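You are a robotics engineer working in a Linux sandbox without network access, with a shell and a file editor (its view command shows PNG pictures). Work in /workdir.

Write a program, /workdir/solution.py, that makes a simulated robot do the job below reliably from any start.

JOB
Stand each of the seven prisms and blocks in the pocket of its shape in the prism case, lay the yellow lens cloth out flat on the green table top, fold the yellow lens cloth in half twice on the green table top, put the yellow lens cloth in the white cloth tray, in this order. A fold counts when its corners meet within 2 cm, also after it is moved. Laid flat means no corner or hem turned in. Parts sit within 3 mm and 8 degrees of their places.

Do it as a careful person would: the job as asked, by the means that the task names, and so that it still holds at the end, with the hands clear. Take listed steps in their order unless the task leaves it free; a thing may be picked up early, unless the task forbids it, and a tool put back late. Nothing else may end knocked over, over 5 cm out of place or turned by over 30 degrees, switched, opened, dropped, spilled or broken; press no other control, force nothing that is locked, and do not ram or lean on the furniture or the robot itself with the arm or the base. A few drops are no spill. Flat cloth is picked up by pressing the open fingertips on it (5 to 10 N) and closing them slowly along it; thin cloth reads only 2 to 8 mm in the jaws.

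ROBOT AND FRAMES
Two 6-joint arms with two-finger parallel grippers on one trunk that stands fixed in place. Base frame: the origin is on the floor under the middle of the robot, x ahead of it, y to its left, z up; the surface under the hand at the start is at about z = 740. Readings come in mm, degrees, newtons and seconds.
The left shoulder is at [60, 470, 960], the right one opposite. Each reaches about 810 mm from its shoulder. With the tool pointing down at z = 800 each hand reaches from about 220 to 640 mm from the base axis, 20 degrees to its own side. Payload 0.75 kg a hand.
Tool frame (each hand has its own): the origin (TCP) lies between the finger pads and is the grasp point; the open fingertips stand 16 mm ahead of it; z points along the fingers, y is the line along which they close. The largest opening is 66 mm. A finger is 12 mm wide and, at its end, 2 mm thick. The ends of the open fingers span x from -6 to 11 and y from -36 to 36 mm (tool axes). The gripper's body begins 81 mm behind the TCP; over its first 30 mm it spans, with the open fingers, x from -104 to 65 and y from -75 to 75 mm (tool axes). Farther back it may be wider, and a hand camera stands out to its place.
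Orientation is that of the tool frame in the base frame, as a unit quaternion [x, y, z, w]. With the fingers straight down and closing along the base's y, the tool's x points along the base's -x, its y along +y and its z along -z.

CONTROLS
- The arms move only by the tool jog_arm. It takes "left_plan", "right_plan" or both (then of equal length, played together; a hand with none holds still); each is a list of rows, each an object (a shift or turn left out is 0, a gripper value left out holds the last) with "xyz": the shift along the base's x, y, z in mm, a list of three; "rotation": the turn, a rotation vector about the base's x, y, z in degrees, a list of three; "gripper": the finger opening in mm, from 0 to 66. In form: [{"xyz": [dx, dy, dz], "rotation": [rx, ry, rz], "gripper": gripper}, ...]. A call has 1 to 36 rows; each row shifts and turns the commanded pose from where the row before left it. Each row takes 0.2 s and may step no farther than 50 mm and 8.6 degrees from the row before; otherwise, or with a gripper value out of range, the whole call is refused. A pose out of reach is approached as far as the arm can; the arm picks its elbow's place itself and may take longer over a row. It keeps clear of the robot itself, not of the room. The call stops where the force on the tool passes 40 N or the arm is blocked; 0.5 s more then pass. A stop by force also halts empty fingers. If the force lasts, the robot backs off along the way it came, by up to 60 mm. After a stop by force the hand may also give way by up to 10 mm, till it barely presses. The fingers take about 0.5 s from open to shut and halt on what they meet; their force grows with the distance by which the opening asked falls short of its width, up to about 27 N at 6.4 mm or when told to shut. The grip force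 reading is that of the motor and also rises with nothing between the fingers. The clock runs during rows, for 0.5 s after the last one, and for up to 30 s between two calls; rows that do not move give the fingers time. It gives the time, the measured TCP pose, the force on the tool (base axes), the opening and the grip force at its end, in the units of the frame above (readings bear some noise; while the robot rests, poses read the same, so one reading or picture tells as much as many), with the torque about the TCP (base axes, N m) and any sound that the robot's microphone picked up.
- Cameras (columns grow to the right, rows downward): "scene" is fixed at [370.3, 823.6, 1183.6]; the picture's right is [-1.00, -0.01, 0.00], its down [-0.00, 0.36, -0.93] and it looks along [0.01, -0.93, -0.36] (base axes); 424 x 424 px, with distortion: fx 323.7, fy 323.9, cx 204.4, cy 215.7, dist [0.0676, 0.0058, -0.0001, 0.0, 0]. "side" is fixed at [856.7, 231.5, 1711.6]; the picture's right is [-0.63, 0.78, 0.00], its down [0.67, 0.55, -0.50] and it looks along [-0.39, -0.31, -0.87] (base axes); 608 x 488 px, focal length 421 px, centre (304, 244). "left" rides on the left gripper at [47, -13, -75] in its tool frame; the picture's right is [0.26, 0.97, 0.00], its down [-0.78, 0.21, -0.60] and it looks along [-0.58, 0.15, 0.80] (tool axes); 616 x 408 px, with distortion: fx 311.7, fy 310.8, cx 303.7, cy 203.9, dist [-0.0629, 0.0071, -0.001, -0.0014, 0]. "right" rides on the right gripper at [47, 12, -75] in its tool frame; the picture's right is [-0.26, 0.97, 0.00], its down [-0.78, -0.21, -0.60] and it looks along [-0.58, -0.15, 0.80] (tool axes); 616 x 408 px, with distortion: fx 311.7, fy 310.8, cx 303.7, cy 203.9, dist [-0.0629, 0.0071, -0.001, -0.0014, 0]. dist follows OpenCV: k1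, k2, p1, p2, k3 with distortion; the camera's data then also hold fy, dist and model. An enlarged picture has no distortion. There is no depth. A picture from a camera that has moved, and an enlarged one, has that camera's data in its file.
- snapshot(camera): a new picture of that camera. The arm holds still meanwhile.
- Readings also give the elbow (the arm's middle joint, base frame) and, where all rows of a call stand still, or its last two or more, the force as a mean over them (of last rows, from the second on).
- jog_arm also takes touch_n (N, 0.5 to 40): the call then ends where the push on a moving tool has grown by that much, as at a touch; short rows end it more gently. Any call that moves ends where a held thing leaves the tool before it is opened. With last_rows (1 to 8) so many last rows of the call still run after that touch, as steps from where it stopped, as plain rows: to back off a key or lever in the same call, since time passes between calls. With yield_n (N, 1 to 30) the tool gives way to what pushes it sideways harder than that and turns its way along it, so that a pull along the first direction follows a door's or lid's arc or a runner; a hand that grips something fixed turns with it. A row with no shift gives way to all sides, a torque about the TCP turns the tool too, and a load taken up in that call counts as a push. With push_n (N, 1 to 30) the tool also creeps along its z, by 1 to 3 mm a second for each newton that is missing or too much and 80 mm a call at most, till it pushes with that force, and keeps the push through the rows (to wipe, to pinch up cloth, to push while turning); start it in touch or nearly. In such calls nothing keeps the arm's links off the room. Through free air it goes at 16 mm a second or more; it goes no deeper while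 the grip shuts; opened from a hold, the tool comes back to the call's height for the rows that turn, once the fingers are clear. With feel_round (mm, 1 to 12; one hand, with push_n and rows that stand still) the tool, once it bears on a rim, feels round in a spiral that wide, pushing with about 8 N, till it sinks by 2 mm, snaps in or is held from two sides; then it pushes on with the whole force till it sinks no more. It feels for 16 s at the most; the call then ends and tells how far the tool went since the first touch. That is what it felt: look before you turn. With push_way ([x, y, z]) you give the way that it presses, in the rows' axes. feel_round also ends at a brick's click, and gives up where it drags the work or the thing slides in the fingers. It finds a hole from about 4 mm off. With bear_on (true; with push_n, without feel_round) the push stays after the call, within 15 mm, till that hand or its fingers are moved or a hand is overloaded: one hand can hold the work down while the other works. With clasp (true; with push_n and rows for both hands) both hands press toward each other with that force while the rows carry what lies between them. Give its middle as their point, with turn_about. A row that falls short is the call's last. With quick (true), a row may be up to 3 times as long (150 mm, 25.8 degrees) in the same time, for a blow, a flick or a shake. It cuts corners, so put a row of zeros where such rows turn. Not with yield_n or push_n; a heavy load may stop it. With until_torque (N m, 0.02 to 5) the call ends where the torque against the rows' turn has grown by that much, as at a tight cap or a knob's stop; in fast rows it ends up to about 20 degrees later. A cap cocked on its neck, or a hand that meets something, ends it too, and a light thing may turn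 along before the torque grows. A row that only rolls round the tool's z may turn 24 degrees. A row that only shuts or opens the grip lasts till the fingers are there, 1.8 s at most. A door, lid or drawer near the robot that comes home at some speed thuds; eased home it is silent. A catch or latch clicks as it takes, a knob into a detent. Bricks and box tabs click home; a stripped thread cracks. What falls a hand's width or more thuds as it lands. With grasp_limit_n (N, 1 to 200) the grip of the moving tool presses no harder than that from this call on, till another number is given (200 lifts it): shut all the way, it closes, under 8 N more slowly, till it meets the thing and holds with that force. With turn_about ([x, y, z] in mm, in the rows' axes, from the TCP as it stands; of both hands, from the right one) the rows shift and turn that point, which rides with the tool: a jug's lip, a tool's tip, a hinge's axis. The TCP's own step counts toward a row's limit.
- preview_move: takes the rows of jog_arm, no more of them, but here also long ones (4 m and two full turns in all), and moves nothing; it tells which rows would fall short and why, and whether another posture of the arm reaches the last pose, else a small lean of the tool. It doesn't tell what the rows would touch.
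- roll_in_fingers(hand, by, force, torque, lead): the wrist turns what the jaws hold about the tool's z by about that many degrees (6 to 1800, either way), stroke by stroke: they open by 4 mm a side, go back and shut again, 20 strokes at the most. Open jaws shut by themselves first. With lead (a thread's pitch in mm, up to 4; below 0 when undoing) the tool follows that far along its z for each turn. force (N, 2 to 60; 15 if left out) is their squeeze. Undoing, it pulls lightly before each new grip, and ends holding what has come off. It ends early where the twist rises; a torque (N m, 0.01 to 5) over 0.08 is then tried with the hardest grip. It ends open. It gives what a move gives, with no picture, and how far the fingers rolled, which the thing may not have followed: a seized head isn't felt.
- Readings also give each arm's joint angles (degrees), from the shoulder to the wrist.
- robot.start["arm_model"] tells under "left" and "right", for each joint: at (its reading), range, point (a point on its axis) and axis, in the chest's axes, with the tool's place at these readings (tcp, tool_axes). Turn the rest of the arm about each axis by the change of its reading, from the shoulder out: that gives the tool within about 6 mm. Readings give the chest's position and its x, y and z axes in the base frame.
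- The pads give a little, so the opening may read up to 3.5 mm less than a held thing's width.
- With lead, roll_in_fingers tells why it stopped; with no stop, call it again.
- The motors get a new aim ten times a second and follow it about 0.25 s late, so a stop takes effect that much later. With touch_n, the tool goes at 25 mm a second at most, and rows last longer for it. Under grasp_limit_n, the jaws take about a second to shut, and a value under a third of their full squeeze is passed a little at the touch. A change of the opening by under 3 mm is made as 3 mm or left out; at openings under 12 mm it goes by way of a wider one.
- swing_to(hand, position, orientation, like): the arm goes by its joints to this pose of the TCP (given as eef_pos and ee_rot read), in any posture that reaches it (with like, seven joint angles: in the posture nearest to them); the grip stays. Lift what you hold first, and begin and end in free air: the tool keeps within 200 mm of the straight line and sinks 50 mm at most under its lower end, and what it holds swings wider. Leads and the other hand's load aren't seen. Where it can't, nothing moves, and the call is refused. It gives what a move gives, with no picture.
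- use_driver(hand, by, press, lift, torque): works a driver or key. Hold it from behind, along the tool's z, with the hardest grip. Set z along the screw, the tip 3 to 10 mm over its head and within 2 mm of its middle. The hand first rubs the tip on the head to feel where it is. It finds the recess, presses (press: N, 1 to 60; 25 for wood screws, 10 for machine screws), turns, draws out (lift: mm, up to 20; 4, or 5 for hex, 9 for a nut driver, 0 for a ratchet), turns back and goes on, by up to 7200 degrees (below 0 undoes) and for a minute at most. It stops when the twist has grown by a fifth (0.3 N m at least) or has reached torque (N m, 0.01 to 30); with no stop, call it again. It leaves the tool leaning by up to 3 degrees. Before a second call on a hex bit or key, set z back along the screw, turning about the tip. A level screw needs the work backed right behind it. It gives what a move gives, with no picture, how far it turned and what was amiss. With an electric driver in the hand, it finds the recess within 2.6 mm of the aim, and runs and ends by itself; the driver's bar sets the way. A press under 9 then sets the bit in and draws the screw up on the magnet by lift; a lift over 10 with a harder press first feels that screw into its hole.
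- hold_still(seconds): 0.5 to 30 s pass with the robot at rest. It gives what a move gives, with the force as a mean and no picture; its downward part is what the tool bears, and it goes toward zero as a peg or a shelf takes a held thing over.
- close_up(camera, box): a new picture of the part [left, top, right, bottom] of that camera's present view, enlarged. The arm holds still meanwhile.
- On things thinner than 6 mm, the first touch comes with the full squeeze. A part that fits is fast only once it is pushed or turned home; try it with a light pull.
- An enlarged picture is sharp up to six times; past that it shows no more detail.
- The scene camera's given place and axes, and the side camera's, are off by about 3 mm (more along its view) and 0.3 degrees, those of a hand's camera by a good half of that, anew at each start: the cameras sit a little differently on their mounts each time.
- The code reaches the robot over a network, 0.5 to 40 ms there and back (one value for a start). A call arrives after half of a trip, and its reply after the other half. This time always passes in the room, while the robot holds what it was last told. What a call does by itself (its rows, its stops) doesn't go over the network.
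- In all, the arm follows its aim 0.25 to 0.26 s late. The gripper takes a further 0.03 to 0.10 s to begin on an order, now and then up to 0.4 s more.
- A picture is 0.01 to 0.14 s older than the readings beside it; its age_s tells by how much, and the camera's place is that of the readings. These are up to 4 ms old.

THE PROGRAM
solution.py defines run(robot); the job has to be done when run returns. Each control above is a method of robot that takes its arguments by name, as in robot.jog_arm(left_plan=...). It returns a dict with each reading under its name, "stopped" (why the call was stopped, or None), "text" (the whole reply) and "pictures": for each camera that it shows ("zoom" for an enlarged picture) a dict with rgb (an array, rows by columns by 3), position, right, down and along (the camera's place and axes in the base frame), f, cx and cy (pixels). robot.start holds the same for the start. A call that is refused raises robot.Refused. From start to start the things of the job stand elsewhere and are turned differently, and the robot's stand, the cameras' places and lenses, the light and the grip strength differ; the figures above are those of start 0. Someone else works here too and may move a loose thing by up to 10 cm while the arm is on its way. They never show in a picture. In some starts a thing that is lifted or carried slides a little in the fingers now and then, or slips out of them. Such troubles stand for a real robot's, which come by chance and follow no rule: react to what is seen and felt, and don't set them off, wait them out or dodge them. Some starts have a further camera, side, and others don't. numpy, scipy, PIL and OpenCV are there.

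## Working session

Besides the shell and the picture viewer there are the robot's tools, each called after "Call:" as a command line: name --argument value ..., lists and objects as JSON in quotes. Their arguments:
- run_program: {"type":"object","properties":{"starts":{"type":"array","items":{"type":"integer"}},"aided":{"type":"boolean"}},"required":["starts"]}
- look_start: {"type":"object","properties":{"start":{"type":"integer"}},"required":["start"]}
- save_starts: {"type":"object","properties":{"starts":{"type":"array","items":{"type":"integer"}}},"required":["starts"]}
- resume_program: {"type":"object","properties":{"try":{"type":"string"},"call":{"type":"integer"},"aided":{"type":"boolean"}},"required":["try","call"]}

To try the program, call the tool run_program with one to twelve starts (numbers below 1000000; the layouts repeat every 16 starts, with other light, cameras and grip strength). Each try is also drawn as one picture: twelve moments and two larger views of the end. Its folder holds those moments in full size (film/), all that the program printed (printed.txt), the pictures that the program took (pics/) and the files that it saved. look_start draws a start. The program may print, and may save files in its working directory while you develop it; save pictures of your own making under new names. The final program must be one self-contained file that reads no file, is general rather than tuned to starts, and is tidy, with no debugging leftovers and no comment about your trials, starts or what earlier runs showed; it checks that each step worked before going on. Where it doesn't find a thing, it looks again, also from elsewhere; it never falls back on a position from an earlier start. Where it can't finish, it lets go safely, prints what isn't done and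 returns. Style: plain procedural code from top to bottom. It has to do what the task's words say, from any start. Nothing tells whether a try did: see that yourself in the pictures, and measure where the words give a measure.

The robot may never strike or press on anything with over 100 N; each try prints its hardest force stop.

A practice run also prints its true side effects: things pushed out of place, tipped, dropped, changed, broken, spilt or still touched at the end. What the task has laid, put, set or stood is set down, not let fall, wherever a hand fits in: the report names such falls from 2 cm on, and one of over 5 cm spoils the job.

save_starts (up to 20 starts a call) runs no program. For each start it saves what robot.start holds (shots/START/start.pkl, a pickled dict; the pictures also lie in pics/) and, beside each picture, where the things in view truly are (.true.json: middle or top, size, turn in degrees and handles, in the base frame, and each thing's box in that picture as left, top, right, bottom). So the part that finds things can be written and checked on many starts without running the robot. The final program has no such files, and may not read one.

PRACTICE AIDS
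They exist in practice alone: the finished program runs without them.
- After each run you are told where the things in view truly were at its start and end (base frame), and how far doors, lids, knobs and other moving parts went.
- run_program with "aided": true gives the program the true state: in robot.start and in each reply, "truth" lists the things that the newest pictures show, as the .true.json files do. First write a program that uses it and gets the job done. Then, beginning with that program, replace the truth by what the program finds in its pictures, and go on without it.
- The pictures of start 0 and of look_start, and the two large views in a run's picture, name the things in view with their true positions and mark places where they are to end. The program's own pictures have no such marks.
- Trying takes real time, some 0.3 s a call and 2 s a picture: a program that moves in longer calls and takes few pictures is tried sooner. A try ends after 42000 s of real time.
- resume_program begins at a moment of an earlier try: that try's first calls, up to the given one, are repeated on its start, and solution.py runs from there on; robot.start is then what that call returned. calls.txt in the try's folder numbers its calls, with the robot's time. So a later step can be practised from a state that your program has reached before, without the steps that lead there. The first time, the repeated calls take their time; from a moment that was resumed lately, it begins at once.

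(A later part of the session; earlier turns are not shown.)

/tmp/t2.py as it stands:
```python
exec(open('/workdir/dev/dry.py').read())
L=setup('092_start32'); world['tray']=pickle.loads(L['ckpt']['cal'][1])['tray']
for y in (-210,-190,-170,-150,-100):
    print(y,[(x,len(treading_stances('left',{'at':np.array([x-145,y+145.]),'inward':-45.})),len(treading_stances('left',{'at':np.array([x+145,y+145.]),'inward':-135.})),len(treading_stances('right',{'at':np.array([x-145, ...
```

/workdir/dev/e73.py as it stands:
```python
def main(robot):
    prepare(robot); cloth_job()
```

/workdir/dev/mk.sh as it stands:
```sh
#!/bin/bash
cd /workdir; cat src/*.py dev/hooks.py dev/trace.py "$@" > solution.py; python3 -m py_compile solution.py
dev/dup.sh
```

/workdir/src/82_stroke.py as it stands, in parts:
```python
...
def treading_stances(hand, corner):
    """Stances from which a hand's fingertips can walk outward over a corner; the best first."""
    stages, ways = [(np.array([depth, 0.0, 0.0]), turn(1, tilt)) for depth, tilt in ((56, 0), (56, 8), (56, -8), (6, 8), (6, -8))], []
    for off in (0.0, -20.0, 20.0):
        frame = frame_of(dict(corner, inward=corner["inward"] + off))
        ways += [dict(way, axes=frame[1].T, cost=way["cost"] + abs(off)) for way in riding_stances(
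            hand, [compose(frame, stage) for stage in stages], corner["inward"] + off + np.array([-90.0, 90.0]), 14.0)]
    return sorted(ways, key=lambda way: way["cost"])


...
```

```bash
cd /workdir && sed -i 's/for off in (0.0, -20.0, 20.0):/for off in (0.0, -12.0, 12.0, -24.0, 24.0, -36.0, 36.0):/; s/(6, 8), (6, -8))\]/(10, 8), (10, -8))]/' src/82_stroke.py && python3 /tmp/t2.py | head -3 && dev/mk.sh dev/cj.py dev/e73.py
```

```text
-210 [(360, 0, 3, 3), (375, 0, 1, 5), (390, 3, 0, 9), (405, 4, 0, 16), (420, 6, 0, 28), (435, 7, 0, 41)]
-190 [(360, 1, 3, 2), (375, 1, 3, 6), (390, 0, 2, 11), (405, 4, 0, 20), (420, 10, 0, 29), (435, 6, 0, 47)]
-170 [(360, 0, 5, 3), (375, 2, 4, 9), (390, 4, 0, 15), (405, 8, 0, 23), (420, 14, 0, 35), (435, 10, 0, 57)]
```

Call:
run_program --starts '[32,33,34,35,37,38,39,40,41,42,46,47]' --aided true

```text
start 32: the program ran to its end; ended at 612 s after 309 calls; force stops 0; side effects: optics tray was pushed out of place; picture: runs/097_start32/film.png
truly, at the start (base frame, mm): prism case middle [592.0, 110.0, 749.0], turned -123.0 degrees; triangular prism middle [319.0, 67.0, 759.0], turned 80.0 degrees; half round block middle [307.0, 275.0, 761.0], turned -98.0 degrees; right angle prism middle [370.0, 285.0, 761.0], turned -80.0 degrees; oblong block middle [303.0, 195.0, 761.0], turned -10.0 degrees; round rod lens middle [398.0, 50.0, 753.0], turned 7.0 degrees; splitter cube middle [365.0, 228.0, 761.0], turned -70.0 degrees; trapezoid prism middle [421.0, 179.0, 755.0], turned -93.0 degrees; yellow lens cloth middle [595.0, -417.0, 765.0], its own corners [[605.0, -320.0, 741.0], [604.0, -425.0, 740.0], [601.0, -554.0, 741.0], [546.0, -415.0, 761.0]], 20% lying open; green table top top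 [635.0, 150.0, 740.0], turned -90.0 degrees; white cloth tray inside top [376.0, -453.0, 743.0], turned -86.0 degrees; black pad middle [335.0, 200.0, 743.0], turned -90.0 degrees; white cloth tray middle [376.0, -453.0, 752.0], turned -86.0 degrees
truly, at the end (base frame, mm): prism case middle [592.0, 110.0, 749.0], turned -123.0 degrees; triangular prism middle [319.0, 67.0, 759.0], turned 80.0 degrees; half round block middle [307.0, 275.0, 761.0], turned -98.0 degrees; right angle prism middle [370.0, 285.0, 761.0], turned -80.0 degrees; oblong block middle [303.0, 195.0, 761.0], turned -10.0 degrees; round rod lens middle [398.0, 50.0, 753.0], turned 7.0 degrees; splitter cube middle [365.0, 228.0, 761.0], turned -70.0 degrees; trapezoid prism middle [421.0, 179.0, 755.0], turned -93.0 degrees; yellow lens cloth middle [386.0, -192.0, 742.0], its own corners [[247.0, -51.0, 741.0], [247.0, -334.0, 741.0], [540.0, -331.0, 741.0], [516.0, -42.0, 742.0]], 96% lying open; green table top top [635.0, 150.0, 740.0], turned -90.0 degrees; white cloth tray inside top [389.0, -609.0, 743.0], turned -84.0 degrees; black pad middle [335.0, 200.0, 743.0], turned -90.0 degrees; white cloth tray middle [389.0, -609.0, 752.0], turned -84.0 degrees
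the first fold

start 33: the program ran to its end; ended at 547 s after 300 calls; force stops 0; side effects: optics tray was pushed out of place; picture: runs/097_start33/film.png
truly, at the start (base frame, mm): prism case middle [589.0, 359.0, 749.0], turned -54.0 degrees; triangular prism middle [312.0, 317.0, 761.0], turned -65.0 degrees; half round block middle [307.0, 475.0, 761.0], turned -98.0 degrees; right angle prism middle [387.0, 527.0, 761.0], turned 12.0 degrees; oblong block middle [303.0, 395.0, 761.0], turned -10.0 degrees; round rod lens middle [398.0, 250.0, 755.0], turned 97.0 degrees; splitter cube middle [365.0, 428.0, 761.0], turned -70.0 degrees; trapezoid prism middle [383.0, 337.0, 761.0], turned 130.0 degrees; yellow lens cloth middle [562.0, -253.0, 755.0], its own corners [[566.0, -176.0, 741.0], [595.0, -231.0, 742.0], [619.0, -382.0, 741.0], [512.0, -257.0, 745.0]], 23% lying open; green table top top [635.0, 350.0, 740.0], turned -90.0 degrees; white cloth tray inside top [383.0, -244.0, 743.0], turned -106.0 degrees; white cloth tray middle [383.0, -244.0, 752.0], turned -106.0 degrees; black pad middle [335.0, 400.0, 743.0], turned -90.0 degrees
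truly, at the end (base frame, mm): prism case middle [589.0, 359.0, 749.0], turned -54.0 degrees; triangular prism middle [312.0, 317.0, 761.0], turned -65.0 degrees; half round block middle [307.0, 475.0, 761.0], turned -98.0 degrees; right angle prism middle [387.0, 527.0, 761.0], turned 12.0 degrees; oblong block middle [303.0, 395.0, 761.0], turned -10.0 degrees; round rod lens middle [398.0, 250.0, 755.0], turned 97.0 degrees; splitter cube middle [365.0, 428.0, 761.0], turned -70.0 degrees; trapezoid prism middle [383.0, 337.0, 761.0], turned 130.0 degrees; yellow lens cloth middle [414.0, 3.0, 742.0], its own corners [[559.0, 151.0, 744.0], [554.0, -140.0, 744.0], [296.0, -137.0, 750.0], [284.0, 131.0, 750.0]], 93% lying open; green table top top [635.0, 350.0, 740.0], turned -90.0 degrees; white cloth tray inside top [361.0, -429.0, 743.0], turned -108.0 degrees; black pad middle [335.0, 400.0, 743.0], turned -90.0 degrees; white cloth tray middle [361.0, -429.0, 752.0], turned -108.0 degrees
the first fold

start 34: the program ran to its end; ended at 550 s after 307 calls; force stops 0; side effects: optics tray was pushed out of place; picture: runs/097_start34/film.png
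truly, at the start (base frame, mm): prism case middle [595.0, 148.0, 749.0], turned 59.0 degrees; triangular prism middle [310.0, 96.0, 761.0], turned 166.0 degrees; half round block middle [312.0, 303.0, 761.0], turned 87.0 degrees; right angle prism middle [392.0, 304.0, 761.0], turned 145.0 degrees; oblong block middle [308.0, 196.0, 761.0], turned -10.0 degrees; round rod lens middle [400.0, 104.0, 761.0], turned -106.0 degrees; splitter cube middle [359.0, 234.0, 761.0], turned 96.0 degrees; trapezoid prism middle [388.0, 161.0, 761.0], turned 113.0 degrees; yellow lens cloth middle [555.0, -416.0, 763.0], its own corners [[520.0, -325.0, 741.0], [560.0, -422.0, 740.0], [642.0, -512.0, 741.0], [488.0, -449.0, 762.0]], 21% lying open; green table top top [635.0, 150.0, 740.0], turned -90.0 degrees; white cloth tray inside top [369.0, -392.0, 743.0], turned -79.0 degrees; white cloth tray middle [369.0, -392.0, 752.0], turned -79.0 degrees; black pad middle [340.0, 201.0, 743.0], turned -90.0 degrees
truly, at the end (base frame, mm): prism case middle [595.0, 148.0, 749.0], turned 59.0 degrees; triangular prism middle [310.0, 96.0, 761.0], turned 166.0 degrees; half round block middle [312.0, 303.0, 761.0], turned 87.0 degrees; right angle prism middle [392.0, 304.0, 761.0], turned 145.0 degrees; oblong block middle [308.0, 196.0, 761.0], turned -10.0 degrees; round rod lens middle [400.0, 104.0, 761.0], turned -106.0 degrees; splitter cube middle [359.0, 234.0, 761.0], turned 96.0 degrees; trapezoid prism middle [388.0, 161.0, 761.0], turned 113.0 degrees; yellow lens cloth middle [396.0, -141.0, 743.0], its own corners [[524.0, -46.0, 745.0], [526.0, -62.0, 746.0], [280.0, -84.0, 746.0], [275.0, -88.0, 747.0]], 47% lying open; green table top top [635.0, 150.0,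 740.0], turned -90.0 degrees; white cloth tray inside top [384.0, -575.0, 743.0], turned -79.0 degrees; black pad middle [340.0, 201.0, 743.0], turned -90.0 degrees
the second fold

start 35: the program ran to its end; ended at 479 s after 276 calls; force stops 0; side effects: optics tray was pushed out of place; picture: runs/097_start35/film.png
truly, at the start (base frame, mm): prism case middle [593.0, 361.0, 749.0], turned 171.0 degrees; triangular prism middle [308.0, 332.0, 761.0], turned -164.0 degrees; half round block middle [307.0, 475.0, 761.0], turned -98.0 degrees; right angle prism middle [384.0, 513.0, 761.0], turned -52.0 degrees; oblong block middle [303.0, 395.0, 761.0], turned -10.0 degrees; round rod lens middle [385.0, 339.0, 761.0], turned 2.0 degrees; splitter cube middle [365.0, 428.0, 761.0], turned -70.0 degrees; trapezoid prism middle [410.0, 398.0, 757.0], turned -96.0 degrees; yellow lens cloth middle [576.0, -271.0, 758.0], its own corners [[520.0, -188.0, 741.0], [578.0, -225.0, 741.0], [642.0, -384.0, 741.0], [526.0, -318.0, 741.0]], 24% lying open; green table top top [635.0, 350.0, 740.0], turned -90.0 degrees; white cloth tray inside top [384.0, -163.0, 743.0], turned -104.0 degrees; white cloth tray middle [384.0, -163.0, 752.0], turned -104.0 degrees; black pad middle [335.0, 400.0, 743.0], turned -90.0 degrees
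truly, at the end (base frame, mm): prism case middle [593.0, 361.0, 749.0], turned 171.0 degrees; triangular prism middle [308.0, 332.0, 761.0], turned -164.0 degrees; half round block middle [307.0, 475.0, 761.0], turned -98.0 degrees; right angle prism middle [384.0, 513.0, 761.0], turned -52.0 degrees; oblong block middle [303.0, 395.0, 761.0], turned -10.0 degrees; round rod lens middle [385.0, 339.0, 761.0], turned 2.0 degrees; splitter cube middle [365.0, 428.0, 761.0], turned -70.0 degrees; trapezoid prism middle [410.0, 398.0, 757.0], turned -96.0 degrees; yellow lens cloth middle [421.0, -3.0, 742.0], its own corners [[284.0, 141.0, 743.0], [280.0, -144.0, 741.0], [566.0, -150.0, 745.0], [562.0, 143.0, 741.0]], 96% lying open; green table top top [635.0, 350.0, 740.0], turned -90.0 degrees; white cloth tray inside top [363.0, -423.0, 743.0], turned -105.0 degrees; black pad middle [335.0, 400.0, 743.0], turned -90.0 degrees; white cloth tray middle [363.0, -423.0, 752.0], turned -105.0 degrees
the first fold

start 37: the program ran to its end; ended at 582 s after 341 calls; force stops 0; side effects: none; picture: runs/097_start37/film.png
truly, at the start (base frame, mm): prism case middle [575.0, 342.0, 749.0], turned 96.0 degrees; triangular prism middle [302.0, 299.0, 761.0], turned -60.0 degrees; half round block middle [307.0, 475.0, 761.0], turned -98.0 degrees; right angle prism middle [348.0, 543.0, 758.0], turned 105.0 degrees; oblong block middle [300.0, 366.0, 761.0], turned -161.0 degrees; round rod lens middle [375.0, 251.0, 753.0], turned -180.0 degrees; splitter cube middle [413.0, 430.0, 758.0], turned -81.0 degrees; trapezoid prism middle [366.0, 344.0, 761.0], turned -5.0 degrees; yellow lens cloth middle [595.0, -212.0, 760.0], its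 own corners [[570.0, -127.0, 741.0], [598.0, -208.0, 740.0], [661.0, -331.0, 741.0], [571.0, -242.0, 765.0]], 19% lying open; green table top top [635.0, 350.0, 740.0], turned -90.0 degrees; white cloth tray inside top [394.0, -195.0, 743.0], turned -98.0 degrees; black pad middle [335.0, 400.0, 743.0], turned -90.0 degrees; white cloth tray middle [394.0, -195.0, 752.0], turned -98.0 degrees
truly, at the end (base frame, mm): prism case middle [575.0, 342.0, 749.0], turned 96.0 degrees; triangular prism middle [302.0, 299.0, 761.0], turned -60.0 degrees; half round block middle [307.0, 475.0, 761.0], turned -98.0 degrees; right angle prism middle [348.0, 543.0, 758.0], turned 105.0 degrees; oblong block middle [300.0, 366.0, 761.0], turned -161.0 degrees; round rod lens middle [375.0, 251.0, 753.0], turned -180.0 degrees; splitter cube middle [413.0, 430.0, 758.0], turned -81.0 degrees; trapezoid prism middle [366.0, 344.0, 761.0], turned -5.0 degrees; yellow lens cloth middle [404.0, -192.0, 748.0], its own corners [[489.0, -131.0, 749.0], [486.0, -132.0, 745.0], [471.0, -134.0, 745.0], [471.0, -139.0, 745.0]], 27% lying open; green table top top [635.0, 350.0, 740.0], turned -90.0 degrees; white cloth tray inside top [410.0, -192.0, 743.0], turned -100.0 degrees; white cloth tray middle [410.0, -192.0, 752.0], turned -100.0 degrees
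None

start 38: the program ran to its end; ended at 493 s after 297 calls; force stops 0; side effects: none; picture: runs/097_start38/film.png
truly, at the start (base frame, mm): prism case middle [563.0, 422.0, 749.0], turned 102.0 degrees; triangular prism middle [301.0, 303.0, 761.0], turned -25.0 degrees; half round block middle [306.0, 475.0, 761.0], turned -98.0 degrees; right angle prism middle [384.0, 506.0, 761.0], turned -7.0 degrees; oblong block middle [303.0, 395.0, 761.0], turned -10.0 degrees; round rod lens middle [394.0, 251.0, 755.0], turned 120.0 degrees; splitter cube middle [365.0, 428.0, 761.0], turned -70.0 degrees; trapezoid prism middle [387.0, 361.0, 761.0], turned -44.0 degrees; yellow lens cloth middle [612.0, -292.0, 757.0], its own corners [[560.0, -193.0, 741.0], [637.0, -259.0, 741.0], [694.0, -429.0, 741.0], [574.0, -267.0, 763.0]], 22% lying open; green table top top [635.0, 350.0, 740.0], turned -90.0 degrees; white cloth tray inside top [380.0, -208.0, 743.0], turned -76.0 degrees; white cloth tray middle [380.0, -208.0, 752.0], turned -76.0 degrees; black pad middle [335.0, 400.0, 743.0], turned -90.0 degrees
truly, at the end (base frame, mm): prism case middle [563.0, 422.0, 749.0], turned 102.0 degrees; triangular prism middle [301.0, 303.0, 761.0], turned -25.0 degrees; half round block middle [306.0, 475.0, 761.0], turned -98.0 degrees; right angle prism middle [384.0, 506.0, 761.0], turned -7.0 degrees; oblong block middle [303.0, 395.0, 761.0], turned -10.0 degrees; round rod lens middle [394.0, 251.0, 755.0], turned 120.0 degrees; splitter cube middle [365.0, 428.0, 761.0], turned -70.0 degrees; trapezoid prism middle [387.0, 361.0, 761.0], turned -44.0 degrees; yellow lens cloth middle [368.0, -201.0, 751.0], its own corners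 [[413.0, -111.0, 754.0], [420.0, -143.0, 745.0], [427.0, -124.0, 745.0], [406.0, -130.0, 744.0]], 26% lying open; green table top top [635.0, 350.0, 740.0], turned -90.0 degrees; white cloth tray inside top [376.0, -205.0, 743.0], turned -77.0 degrees; white cloth tray middle [376.0, -205.0, 752.0], turned -77.0 degrees
None

start 39: the program ran to its end; ended at 654 s after 382 calls; force stops 0; side effects: none; picture: runs/097_start39/film.png
truly, at the start (base frame, mm): prism case middle [563.0, 272.0, 749.0], turned 98.0 degrees; triangular prism middle [318.0, 314.0, 761.0], turned -59.0 degrees; half round block middle [296.0, 469.0, 761.0], turned -92.0 degrees; right angle prism middle [358.0, 486.0, 761.0], turned -74.0 degrees; oblong block middle [300.0, 374.0, 761.0], turned -44.0 degrees; round rod lens middle [384.0, 281.0, 761.0], turned 101.0 degrees; splitter cube middle [359.0, 429.0, 761.0], turned -64.0 degrees; trapezoid prism middle [365.0, 367.0, 761.0], turned -96.0 degrees; yellow lens cloth middle [584.0, -218.0, 763.0], its own corners [[542.0, -127.0, 741.0], [592.0, -215.0, 740.0], [653.0, -335.0, 741.0], [535.0, -246.0, 741.0]], 20% lying open; green table top top [635.0, 350.0, 740.0], turned -90.0 degrees; white cloth tray inside top [376.0, -202.0, 743.0], turned -100.0 degrees; black pad middle [332.0, 398.0, 743.0], turned -84.0 degrees; white cloth tray middle [376.0, -202.0, 752.0], turned -100.0 degrees
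truly, at the end (base frame, mm): prism case middle [563.0, 272.0, 749.0], turned 98.0 degrees; triangular prism middle [318.0, 314.0, 761.0], turned -59.0 degrees; half round block middle [296.0, 469.0, 761.0], turned -92.0 degrees; right angle prism middle [358.0, 486.0, 761.0], turned -74.0 degrees; oblong block middle [300.0, 374.0, 761.0], turned -44.0 degrees; round rod lens middle [384.0, 281.0, 761.0], turned 101.0 degrees; splitter cube middle [359.0, 429.0, 761.0], turned -64.0 degrees; trapezoid prism middle [365.0, 367.0, 761.0], turned -96.0 degrees; yellow lens cloth middle [400.0, -187.0, 749.0], its own corners [[458.0, -133.0, 746.0], [464.0, -129.0, 745.0], [479.0, -125.0, 768.0], [466.0, -131.0, 750.0]], 26% lying open; green table top top [635.0, 350.0, 740.0], turned -90.0 degrees; white cloth tray inside top [396.0, -198.0, 743.0], turned -100.0 degrees; white cloth tray middle [396.0, -198.0, 752.0], turned -100.0 degrees
None

start 40: the program ran to its end; ended at 577 s after 344 calls; force stops 0; side effects: none; picture: runs/097_start40/film.png
truly, at the start (base frame, mm): prism case middle [551.0, 357.0, 749.0], turned 96.0 degrees; triangular prism middle [317.0, 320.0, 761.0], turned -65.0 degrees; half round block middle [310.0, 477.0, 761.0], turned -98.0 degrees; right angle prism middle [403.0, 532.0, 760.0], turned 130.0 degrees; oblong block middle [307.0, 398.0, 761.0], turned -10.0 degrees; round rod lens middle [372.0, 311.0, 761.0], turned -90.0 degrees; splitter cube middle [373.0, 450.0, 761.0], turned 51.0 degrees; trapezoid prism middle [385.0, 394.0, 761.0], turned -141.0 degrees; yellow lens cloth middle [597.0, -279.0, 757.0], its own corners [[603.0, -200.0, 741.0], [621.0, -272.0, 741.0], [589.0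, -413.0, 742.0], [564.0, -297.0, 766.0]], 19% lying open; green table top top [635.0, 350.0, 740.0], turned -90.0 degrees; white cloth tray inside top [393.0, -221.0, 743.0], turned -102.0 degrees; black pad middle [339.0, 403.0, 743.0], turned -90.0 degrees; white cloth tray middle [393.0, -221.0, 752.0], turned -102.0 degrees
truly, at the end (base frame, mm): prism case middle [551.0, 357.0, 749.0], turned 96.0 degrees; triangular prism middle [317.0, 320.0, 761.0], turned -65.0 degrees; half round block middle [310.0, 477.0, 761.0], turned -98.0 degrees; right angle prism middle [403.0, 532.0, 760.0], turned 130.0 degrees; oblong block middle [307.0, 398.0, 761.0], turned -10.0 degrees; round rod lens middle [372.0, 311.0, 761.0], turned -90.0 degrees; splitter cube middle [373.0, 450.0, 761.0], turned 51.0 degrees; trapezoid prism middle [385.0, 394.0, 761.0], turned -141.0 degrees; yellow lens cloth middle [401.0, -221.0, 752.0], its own corners [[453.0, -146.0, 745.0], [467.0, -162.0, 753.0], [482.0, -165.0, 748.0], [472.0, -162.0, 746.0]], 26% lying open; green table top top [635.0, 350.0, 740.0], turned -90.0 degrees; white cloth tray inside top [408.0, -221.0, 743.0], turned -104.0 degrees; white cloth tray middle [408.0, -221.0, 752.0], turned -104.0 degrees
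None

start 41: the program ran to its end; ended at 625 s after 371 calls; force stops 0; side effects: none; picture: runs/097_start41/film.png
truly, at the start (base frame, mm): prism case middle [569.0, 392.0, 749.0], turned -59.0 degrees; triangular prism middle [315.0, 281.0, 761.0], turned 114.0 degrees; half round block middle [309.0, 476.0, 761.0], turned -99.0 degrees; right angle prism middle [373.0, 485.0, 761.0], turned -81.0 degrees; oblong block middle [304.0, 396.0, 761.0], turned -11.0 degrees; round rod lens middle [386.0, 278.0, 761.0], turned 14.0 degrees; splitter cube middle [367.0, 428.0, 761.0], turned -71.0 degrees; trapezoid prism middle [366.0, 366.0, 761.0], turned -103.0 degrees; yellow lens cloth middle [656.0, -263.0, 757.0], its own corners [[602.0, -205.0, 741.0], [672.0, -231.0, 741.0], [726.0, -388.0, 741.0], [670.0, -214.0, 746.0]], 20% lying open; green table top top [635.0, 350.0, 740.0], turned -90.0 degrees; white cloth tray inside top [387.0, -147.0, 743.0], turned -72.0 degrees; white cloth tray middle [387.0, -147.0, 752.0], turned -72.0 degrees; black pad middle [337.0, 400.0, 743.0], turned -91.0 degrees
truly, at the end (base frame, mm): prism case middle [569.0, 392.0, 749.0], turned -59.0 degrees; triangular prism middle [315.0, 281.0, 761.0], turned 114.0 degrees; half round block middle [309.0, 476.0, 761.0], turned -99.0 degrees; right angle prism middle [373.0, 485.0, 761.0], turned -81.0 degrees; oblong block middle [304.0, 396.0, 761.0], turned -11.0 degrees; round rod lens middle [386.0, 278.0, 761.0], turned 14.0 degrees; splitter cube middle [367.0, 428.0, 761.0], turned -71.0 degrees; trapezoid prism middle [366.0, 366.0, 761.0], turned -103.0 degrees; yellow lens cloth middle [358.0, -149.0, 753.0], its own corners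 [[394.0, -70.0, 745.0], [377.0, -55.0, 749.0], [401.0, -147.0, 747.0], [358.0, -47.0, 752.0]], 24% lying open; green table top top [635.0, 350.0, 740.0], turned -90.0 degrees; white cloth tray inside top [362.0, -146.0, 743.0], turned -67.0 degrees; white cloth tray middle [362.0, -146.0, 752.0], turned -67.0 degrees
None

start 42: the program ran to its end; ended at 480 s after 289 calls; force stops 0; side effects: none; picture: runs/097_start42/film.png
truly, at the start (base frame, mm): prism case middle [564.0, 441.0, 749.0], turned -11.0 degrees; triangular prism middle [309.0, 318.0, 761.0], turned -66.0 degrees; half round block middle [307.0, 475.0, 761.0], turned -99.0 degrees; right angle prism middle [371.0, 484.0, 761.0], turned -81.0 degrees; oblong block middle [302.0, 396.0, 761.0], turned -11.0 degrees; round rod lens middle [354.0, 380.0, 761.0], turned -103.0 degrees; splitter cube middle [364.0, 427.0, 761.0], turned -71.0 degrees; trapezoid prism middle [489.0, 299.0, 755.0], turned -176.0 degrees; yellow lens cloth middle [583.0, -275.0, 758.0], its own corners [[530.0, -202.0, 741.0], [605.0, -255.0, 740.0], [648.0, -397.0, 741.0], [555.0, -252.0, 778.0]], 20% lying open; green table top top [635.0, 350.0, 740.0], turned -90.0 degrees; white cloth tray inside top [370.0, -211.0, 743.0], turned -83.0 degrees; white cloth tray middle [370.0, -211.0, 752.0], turned -83.0 degrees; black pad middle [334.0, 400.0, 743.0], turned -91.0 degrees
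truly, at the end (base frame, mm): prism case middle [564.0, 441.0, 749.0], turned -11.0 degrees; triangular prism middle [309.0, 318.0, 761.0], turned -66.0 degrees; half round block middle [307.0, 475.0, 761.0], turned -99.0 degrees; right angle prism middle [371.0, 484.0, 761.0], turned -81.0 degrees; oblong block middle [302.0, 396.0, 761.0], turned -11.0 degrees; round rod lens middle [354.0, 380.0, 761.0], turned -103.0 degrees; splitter cube middle [364.0, 427.0, 761.0], turned -71.0 degrees; trapezoid prism middle [489.0, 299.0, 755.0], turned -176.0 degrees; yellow lens cloth middle [363.0, -204.0, 750.0], its own corners [[416.0, -118.0, 745.0], [424.0, -165.0, 745.0], [409.0, -121.0, 747.0], [410.0, -119.0, 746.0]], 25% lying open; green table top top [635.0, 350.0, 740.0], turned -90.0 degrees; white cloth tray inside top [373.0, -203.0, 743.0], turned -83.0 degrees; white cloth tray middle [373.0, -203.0, 752.0], turned -83.0 degrees
None

start 46: the program ran to its end; ended at 685 s after 364 calls; force stops 0; side effects: optics tray was pushed out of place; lens cloth is still touched; picture: runs/097_start46/film.png
truly, at the start (base frame, mm): prism case middle [533.0, 256.0, 749.0], turned -65.0 degrees; triangular prism middle [250.0, 103.0, 749.0], turned 161.0 degrees; half round block middle [281.0, 357.0, 761.0], turned -74.0 degrees; right angle prism middle [346.0, 351.0, 761.0], turned -27.0 degrees; oblong block middle [253.0, 245.0, 761.0], turned -10.0 degrees; round rod lens middle [319.0, 104.0, 755.0], turned -153.0 degrees; splitter cube middle [361.0, 260.0, 758.0], turned -177.0 degrees; trapezoid prism middle [332.0, 203.0, 761.0], turned 172.0 degrees; yellow lens cloth middle [538.0, -396.0, 760.0], its own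 corners [[531.0, -311.0, 741.0], [566.0, -400.0, 744.0], [564.0, -526.0, 741.0], [509.0, -399.0, 760.0]], 19% lying open; green table top top [585.0, 200.0, 740.0], turned -90.0 degrees; white cloth tray inside top [339.0, -387.0, 743.0], turned -101.0 degrees; black pad middle [285.0, 250.0, 743.0], turned -90.0 degrees; white cloth tray middle [339.0, -387.0, 752.0], turned -101.0 degrees
truly, at the end (base frame, mm): prism case middle [533.0, 256.0, 749.0], turned -65.0 degrees; triangular prism middle [250.0, 103.0, 749.0], turned 161.0 degrees; half round block middle [281.0, 357.0, 761.0], turned -74.0 degrees; right angle prism middle [346.0, 350.0, 761.0], turned -27.0 degrees; oblong block middle [253.0, 245.0, 761.0], turned -10.0 degrees; round rod lens middle [319.0, 109.0, 755.0], turned -148.0 degrees; splitter cube middle [361.0, 260.0, 758.0], turned -177.0 degrees; trapezoid prism middle [332.0, 203.0, 761.0], turned 172.0 degrees; yellow lens cloth middle [442.0, -116.0, 743.0], its own corners [[521.0, 24.0, 742.0], [497.0, -266.0, 741.0], [500.0, -259.0, 756.0], [515.0, 13.0, 767.0]], 51% lying open; green table top top [585.0, 200.0, 740.0], turned -90.0 degrees; white cloth tray inside top [345.0, -533.0, 743.0], turned -102.0 degrees; white cloth tray middle [345.0, -533.0, 752.0], turned -102.0 degrees; black pad middle [285.0, 250.0, 743.0], turned -90.0 degrees
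the first fold

start 47: the program ran to its end; ended at 577 s after 333 calls; force stops 0; side effects: none; picture: runs/097_start47/film.png
truly, at the start (base frame, mm): prism case middle [567.0, 135.0, 749.0], turned 54.0 degrees; triangular prism middle [310.0, 92.0, 761.0], turned -5.0 degrees; half round block middle [298.0, 269.0, 761.0], turned -97.0 degrees; right angle prism middle [362.0, 280.0, 761.0], turned -79.0 degrees; oblong block middle [292.0, 347.0, 751.0], turned -97.0 degrees; round rod lens middle [388.0, 43.0, 753.0], turned 1.0 degrees; splitter cube middle [412.0, 233.0, 752.0], turned 103.0 degrees; trapezoid prism middle [358.0, 161.0, 761.0], turned -101.0 degrees; yellow lens cloth middle [588.0, -404.0, 755.0], its own corners [[531.0, -339.0, 741.0], [600.0, -397.0, 741.0], [668.0, -513.0, 741.0], [558.0, -409.0, 772.0]], 20% lying open; green table top top [635.0, 150.0, 740.0], turned -90.0 degrees; white cloth tray inside top [393.0, -432.0, 743.0], turned -97.0 degrees; black pad middle [328.0, 195.0, 743.0], turned -89.0 degrees; white cloth tray middle [393.0, -432.0, 752.0], turned -97.0 degrees
truly, at the end (base frame, mm): prism case middle [569.0, 136.0, 749.0], turned 55.0 degrees; triangular prism middle [310.0, 93.0, 761.0], turned -6.0 degrees; half round block middle [298.0, 269.0, 761.0], turned -97.0 degrees; right angle prism middle [362.0, 280.0, 761.0], turned -79.0 degrees; oblong block middle [292.0, 347.0, 751.0], turned -97.0 degrees; round rod lens middle [388.0, 43.0, 753.0], turned 1.0 degrees; splitter cube middle [412.0, 233.0, 752.0], turned 103.0 degrees; trapezoid prism middle [358.0, 161.0, 761.0], turned -101.0 degrees; yellow lens cloth middle [405.0, -426.0, 748.0], its own corners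 [[468.0, -354.0, 763.0], [476.0, -359.0, 745.0], [478.0, -364.0, 745.0], [462.0, -384.0, 744.0]], 26% lying open; green table top top [635.0, 150.0, 740.0], turned -90.0 degrees; white cloth tray inside top [405.0, -427.0, 743.0], turned -96.0 degrees; black pad middle [328.0, 195.0, 743.0], turned -89.0 degrees; blue t-shirt middle [587.0, 722.0, 784.0], its own corners (two of the hem, then the upper outer ends) [[493.0, 714.0, 743.0], [598.0, 741.0, 742.0], [507.0, 593.0, 752.0], [518.0, 782.0, 741.0]], the middle of its top edge [698.0, 690.0, 745.0], 12% lying open; white cloth tray middle [405.0, -427.0, 752.0], turned -96.0 degrees
None
```

```bash
cd /workdir; cat > dev/st.sh <<'E'
cd /workdir; for r in runs/$1*; do echo "== ${r#runs/}"; sed '/CHECKPOINT flat/q' $r/out.txt | grep -E "STATE 0.(8[5-9]|9)|STATE 1|tread|scrape|swivel|flatten|NO SLIDE" | sed -E "s/^\[([0-9]+) [0-9]+s\] +/\1 /; s/STATE //; s/\(\) -> //; s/ open .*//; s/^[0-9]+ tread \{'left.*right.*/T/; s/^[0-9]+ (scrape|swivel) True/\1/; s/^[0-9]+ NO SLIDE.*/ns/" | awk '{ if (length($0)<8) printf "%s ", $0; else print }' ; done
E
chmod +x dev/st.sh; dev/st.sh 097
```

```text
== 097_start32
166 0.92 t18  | d 4 z 1 s 2 b 6 | d69 z 1 s29 b45 | d 7 z 7 s10 b 5 | d 5 z16 s-7 b 0 [271 290 284 276] [ 401 -174] -6
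T 178 0.94 t13  | d 5 z 1 s 3 b 6 | d68 z 1 s27 b25 | d 4 z 2 s 6 b 3 | d 8 z11 s-6 b 2 [272 292 284 280] [ 397 -170] -4
178 tread {'right': (42, 0)}
190 0.95 t10  | d 6 z 1 s 2 b 4 | d67 z 1 s27 b25 | d 6 z 2 s 6 b 3 | d 5 z 2 s 1 b10 [271 291 291 283] [ 399 -170] -4
ns scrape 207 0.96 t10  | d 9 z 1 s 4 b 6 | d64 z 1 s29 b56 | d 4 z 1 s 4 b 0 | d 8 z 2 s 1 b11 [277 292 291 283] [ 399 -187] 0
T 220 0.97 t9  | d 5 z 1 s 2 b 3 | d66 z 1 s29 b57 | d 4 z 1 s 5 b 0 | d 7 z 2 s 0 b11 [279 294 286 280] [ 394 -183] 1
swivel 237 0.95 t10  | d 5 z 2 s 3 b13 | d 6 z 1 s 5 b 5 | d57 z 1 s30 b65 | d 7 z 1 s 6 b12 [284 283 286 284] [ 398 -179] -2
ns scrape 253 0.98 t11  | d 8 z 2 s 4 b11 | d 5 z 1 s 5 b 8 | d 3 z 1 s 5 b 2 | d 9 z 1 s 4 b10 [290 290 290 284] [ 396 -187] 1
T 266 0.98 t8  | d 5 z 2 s 2 b10 | d 4 z 1 s 4 b 5 | d 4 z 1 s 6 b 3 | d 9 z 1 s 4 b11 [289 291 288 281] [ 395 -188] 0
266 flatten True
== 097_start33
130 0.89 t24  | d31 z 9 s-12 b 1 | d14 z11 s13 b22 | d 7 z13 s 8 b 6 | d11 z 7 s 6 b 6 [263 282 298 258] [442  10] -8
147 0.94 t25  | d 4 z 3 s 6 b10 | d 5 z13 s13 b19 | d 2 z25 s 3 b 5 | d10 z 7 s 5 b 6 [283 276 279 293] [428  10] 2
T 159 0.97 t10  | d 4 z 3 s 6 b10 | d 7 z 7 s 8 b15 | d 5 z 1 s 0 b 2 | d 8 z 7 s 1 b 5 [284 290 292 288] [424   9] 3
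T 172 0.98 t8  | d 7 z 3 s 1 b 2 | d 6 z 7 s 7 b11 | d 1 z 1 s 0 b-1 | d 3 z 4 s 3 b 4 [286 293 294 283] [425   8] 3
scrape 189 1.00 t7  | d 3 z 4 s 1 b 5 | d 6 z 7 s 6 b10 | d 3 z 1 s 0 b 4 | d 7 z 4 s 3 b 5 [284 292 294 291] [429  -3] 1
T 202 1.00 t8  | d 5 z 4 s 1 b 1 | d 6 z 6 s 5 b10 | d 5 z 1 s 6 b 4 | d 6 z 4 s 3 b 1 [285 293 295 287] [428  -2] 1
202 flatten True
== 097_start34
117 0.97 t20  | d 7 z20 s-5 b 0 | d17 z 8 s14 b21 | d 3 z 1 s 7 b 8 | d11 z 1 s 5 b18 [286 292 293 278] [ 400 -148] -2
T 130 0.98 t18  | d 5 z18 s-5 b 3 | d 2 z 8 s 6 b12 | d 3 z 2 s 4 b 3 | d13 z 1 s 6 b17 [288 294 293 283] [ 400 -147] -3
T 143 0.99 t8  | d 5 z 5 s-2 b 2 | d 2 z 8 s 6 b 9 | d 4 z 2 s 4 b 2 | d 4 z 1 s 3 b13 [288 294 293 284] [ 402 -148] -2
swivel 160 0.99 t7  | d 5 z 7 s 2 b 2 | d 3 z 1 s 4 b 2 | d 1 z 1 s 4 b 8 | d 4 z 6 s-2 b 0 [289 293 289 289] [ 388 -153] -4
160 flatten True
== 097_start35
122 0.97 t13  | d 8 z13 s 2 b 2 | d 2 z 1 s 3 b 7 | d 4 z 1 s 6 b 0 | d13 z 1 s 9 b21 [284 285 292 291] [429 -12] 2
T 135 0.97 t12  | d 9 z12 s 4 b 4 | d 2 z 1 s 1 b 3 | d 2 z 1 s 3 b 1 | d12 z 1 s10 b21 [287 286 290 293] [431 -10] 2
T 148 0.98 t6  | d 7 z 6 s 2 b 0 | d 1 z 1 s 2 b 3 | d 4 z 1 s 5 b 1 | d 1 z 1 s 7 b14 [287 291 292 288] [435 -12] 3
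swivel 164 0.98 t8  | d 6 z 1 s 1 b 5 | d 7 z 1 s 6 b 0 | d 7 z 1 s 7 b12 | d 6 z 6 s 2 b 0 [291 291 290 279] [421  -5] -3
ns scrape 180 0.98 t8  | d 9 z 1 s 1 b 2 | d 3 z 1 s 5 b 0 | d 6 z 1 s 6 b10 | d 4 z 6 s 1 b 0 [288 293 292 284] [429  -3] 0
T 193 0.98 t9  | d 8 z 1 s 0 b 3 | d 3 z 1 s 3 b 1 | d 3 z 1 s 4 b 6 | d 4 z 6 s 1 b 0 [290 292 291 284] [429  -1] 0
193 flatten True
== 097_start37
131 0.96 t11  | d 6 z 1 s 4 b-1 | d13 z 1 s 7 b17 | d18 z10 s18 b21 | d 5 z 4 s 1 b 3 [287 286 286 291] [423 -13] 1
T 144 0.97 t9  | d 8 z 1 s 4 b 3 | d 9 z 1 s 7 b14 | d10 z 6 s10 b 6 | d 7 z 4 s 0 b 3 [292 297 285 285] [418 -10] 1
T 157 0.97 t8  | d 6 z 1 s 4 b 2 | d 9 z 1 s 6 b14 | d10 z 6 s 8 b 4 | d 6 z 4 s 0 b 0 [290 294 288 286] [419 -11] 1
ns scrape 174 0.98 t8  | d 7 z 1 s 4 b 2 | d 8 z 1 s 5 b 8 | d 9 z 6 s 9 b 4 | d 7 z 4 s 0 b 1 [292 294 290 288] [428 -12] 1
T 187 1.00 t8  | d 7 z 1 s 4 b 3 | d 9 z 1 s 5 b10 | d 8 z 6 s 8 b 1 | d 7 z 4 s 0 b 2 [294 296 286 288] [423  -5] 2
187 flatten True
== 097_start38
84 0.94 t27  | d 5 z 2 s 1 b 1 | d28 z 1 s15 b26 | d12 z20 s17 b 3 | d 9 z 1 s 2 b 1 [293 282 274 281] [395 -20] -4
T 97 0.97 t10  | d 6 z 2 s 1 b-1 | d21 z 1 s11 b22 | d 5 z 6 s 6 b 5 | d10 z 1 s 3 b 6 [293 293 281 278] [393 -20] -4
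T 110 0.97 t9  | d 1 z 3 s 2 b 0 | d21 z 1 s10 b22 | d 5 z 6 s 6 b 3 | d 8 z 1 s 3 b 6 [294 290 279 281] [394 -20] -4
scrape 127 0.97 t7  | d 2 z 3 s 2 b 3 | d 1 z 1 s 2 b 1 | d 3 z 4 s 8 b 5 | d10 z 1 s 4 b 7 [289 292 284 285] [431   1] 0
T 140 0.97 t9  | d 2 z 3 s 3 b 5 | d 2 z 1 s 3 b 6 | d 4 z 5 s 8 b 3 | d 9 z 1 s 4 b 7 [290 292 283 284] [433   1] 0
140 flatten True
== 097_start39
144 0.93 t15  | d28 z 1 s18 b34 | d 3 z 5 s 5 b 8 | d11 z 9 s 5 b 5 | d 3 z 1 s 2 b-1 [271 278 286 290] [395 -80] 4
T 157 0.96 t14  | d27 z 1 s15 b32 | d 4 z 4 s 3 b 4 | d 9 z 4 s 4 b 5 | d 5 z 1 s 3 b 3 [279 288 286 288] [393 -81] 4
T 170 0.98 t9  | d25 z 1 s16 b32 | d 4 z 5 s 4 b 4 | d 9 z 4 s 3 b 5 | d 3 z 1 s 3 b 3 [285 289 285 290] [394 -79] 5
swivel 187 0.95 t15  | d 6 z 1 s 4 b 6 | d18 z 1 s13 b26 | d 6 z 6 s 3 b 0 | d 8 z 4 s 4 b 5 [286 273 289 286] [394 -83] 3
scrape 204 0.98 t10  | d 1 z 1 s 6 b 0 | d 2 z 1 s 8 b12 | d 4 z 6 s 3 b 2 | d 3 z 4 s 1 b 1 [290 285 290 290] [397 -82] 0
T 217 0.99 t7  | d 2 z 1 s 4 b 1 | d 2 z 1 s 6 b 6 | d 6 z 4 s 2 b 1 | d 3 z 4 s 0 b 0 [289 292 288 286] [398 -82] 1
217 flatten True
== 097_start40
106 0.85 t18  | d74 z 1 s22 b 7 | d 4 z 5 s 4 b 3 | d 6 z 1 s10 b 7 | d86 z 1 s33 b81 [275 296 269 256] [475 -24] 23
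125 0.94 t20  | d18 z 0 s 4 b 9 | d 2 z 4 s 2 b 4 | d 7 z 1 s12 b 8 | d42 z 1 s 8 b 9 [290 296 280 270] [425  -8] 0
T 138 0.95 t21  | d18 z 0 s 2 b 9 | d 1 z 5 s 4 b 6 | d 7 z 1 s 8 b 1 | d44 z 1 s 9 b 9 [288 299 284 267] [424  -9] -1
T 151 0.97 t8  | d 7 z 1 s 5 b10 | d 2 z 5 s 3 b 6 | d 3 z 1 s 7 b 2 | d 7 z 1 s-1 b 2 [292 293 280 278] [427  -9] -1
151 flatten True
== 097_start41
150 0.91 t20  | d 2 z 1 s 4 b 4 | d16 z 0 s 0 b 2 | d 4 z15 s 7 b16 | d 5 z 9 s 5 b 8 [276 282 278 279] [377  21] 18
T 163 0.91 t19  | d 5 z 1 s-2 b 3 | d12 z-25 s10 b 5 | d 6 z 7 s 0 b 0 | d 5 z 8 s 3 b 4 [268 291 285 271] [368  35] 13
T 176 0.92 t18  | d 5 z 1 s 3 b 6 | d12 z-25 s12 b 8 | d 4 z 7 s 2 b 4 | d 5 z 1 s 6 b 1 [271 292 287 268] [368  35] 14
scrape 193 0.97 t11  | d 6 z 1 s 2 b 6 | d11 z 2 s 4 b 3 | d 4 z 7 s 4 b 2 | d12 z 1 s 2 b 1 [288 297 284 277] [424   5] 2
T 206 0.97 t10  | d 6 z 1 s 4 b 7 | d 9 z 1 s 7 b 4 | d 1 z 6 s 5 b10 | d 8 z 1 s 2 b 1 [285 295 286 279] [427   4] 3
206 flatten True
== 097_start42
108 0.95 t22  | d 8 z22 s-2 b 0 | d 2 z 1 s 5 b 9 | d 6 z18 s 7 b 0 | d10 z15 s-3 b 1 [284 286 293 283] [431  -3] -2
T 121 0.97 t20  | d 7 z20 s-2 b-1 | d 5 z 1 s 3 b 5 | d 3 z 4 s 2 b 0 | d11 z15 s-4 b 2 [281 288 294 283] [431  -5] -1
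T 134 0.97 t8  | d 9 z 5 s 1 b 0 | d 5 z 1 s 3 b 4 | d 4 z 4 s 3 b 1 | d 7 z 1 s 3 b11 [279 291 295 282] [435  -6] 0
134 flatten True
== 097_start46
202 0.94 t14  | d22 z 1 s 6 b10 | d11 z 1 s13 b25 | d 1 z 8 s 4 b-1 | d 3 z 1 s 5 b11 [280 286 285 285] [ 425 -110] 2
T 215 0.96 t15  | d24 z 1 s 6 b10 | d11 z 1 s11 b19 | d 3 z 5 s 4 b 2 | d 3 z 1 s 4 b11 [284 294 288 283] [ 423 -109] 2
T 228 0.96 t14  | d16 z 1 s 4 b 3 | d 8 z 1 s 9 b19 | d 4 z 5 s 4 b 1 | d 6 z 1 s 4 b10 [278 291 288 283] [ 425 -108] 3
228 scrape False
228 flatten False
231 0.96 t14  | d15 z 1 s 4 b 3 | d 8 z 1 s 9 b20 | d 3 z 5 s 3 b 0 | d 4 z 1 s 4 b 7 [278 290 287 283] [ 425 -107] 3
250 0.95 t15  | d12 z 1 s 8 b15 | d 8 z 1 s10 b22 | d 3 z 6 s 3 b 2 | d12 z 1 s 7 b18 [269 291 293 288] [434 -99] -3
T 263 0.95 t15  | d11 z 1 s 6 b12 | d 1 z 3 s 4 b 8 | d 4 z 4 s 3 b 3 | d11 z 1 s 6 b16 [270 292 294 286] [433 -99] -3
T 276 0.97 t15  | d11 z 1 s 2 b 7 | d 1 z 3 s 5 b 8 | d 4 z 5 s 3 b 1 | d 6 z 1 s 8 b13 [271 291 293 289] [436 -99] -3
276 scrape False
276 flatten False
279 0.97 t15  | d12 z 1 s 3 b 7 | d 1 z 3 s 5 b10 | d 4 z 5 s 2 b 1 | d 6 z 1 s 9 b15 [273 289 294 291] [437 -99] -3
298 0.95 t15  | d 3 z 2 s 3 b 3 | d 7 z 8 s11 b21 | d 5 z 7 s 5 b-5 | d 6 z 1 s 8 b13 [281 288 287 290] [ 425 -108] -1
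T 311 0.97 t14  | d 3 z 2 s 4 b 3 | d 2 z 4 s 4 b10 | d 3 z 4 s 1 b-1 | d 4 z 1 s 6 b15 [283 288 289 291] [ 424 -106] -1
T 324 0.98 t9  | d 3 z 2 s 3 b 3 | d 1 z 4 s 5 b 8 | d 1 z 5 s 2 b 0 | d 2 z 1 s 4 b11 [287 290 288 289] [ 425 -107] 0
324 flatten True
== 097_start47
115 0.94 t14  | d 5 z 1 s 2 b 8 | d10 z 1 s 7 b19 | d 3 z14 s 5 b 5 | d 6 z 1 s 3 b 3 [277 291 279 283] [ 387 -171] 7
T 128 0.96 t9  | d 2 z 1 s 2 b 5 | d 7 z 1 s 5 b 8 | d 3 z 6 s 2 b 1 | d 8 z 1 s 2 b 5 [288 292 277 280] [ 380 -166] 7
T 141 0.94 t10  | d 1 z 1 s 5 b 7 | d 6 z 1 s 6 b11 | d 2 z 6 s 3 b 1 | d 9 z 1 s 2 b 6 [287 293 275 277] [ 380 -165] 7
scrape 157 0.97 t9  | d 1 z 1 s 3 b 3 | d 6 z 1 s 5 b 8 | d 1 z 6 s 4 b 1 | d 7 z 1 s 0 b 5 [289 294 288 278] [ 393 -192] -1
T 170 0.97 t8  | d 2 z 1 s 3 b 9 | d 2 z 1 s 3 b 4 | d 3 z 5 s 6 b 8 | d 5 z 1 s 0 b 1 [287 295 288 280] [ 390 -195] -2
170 flatten True
```

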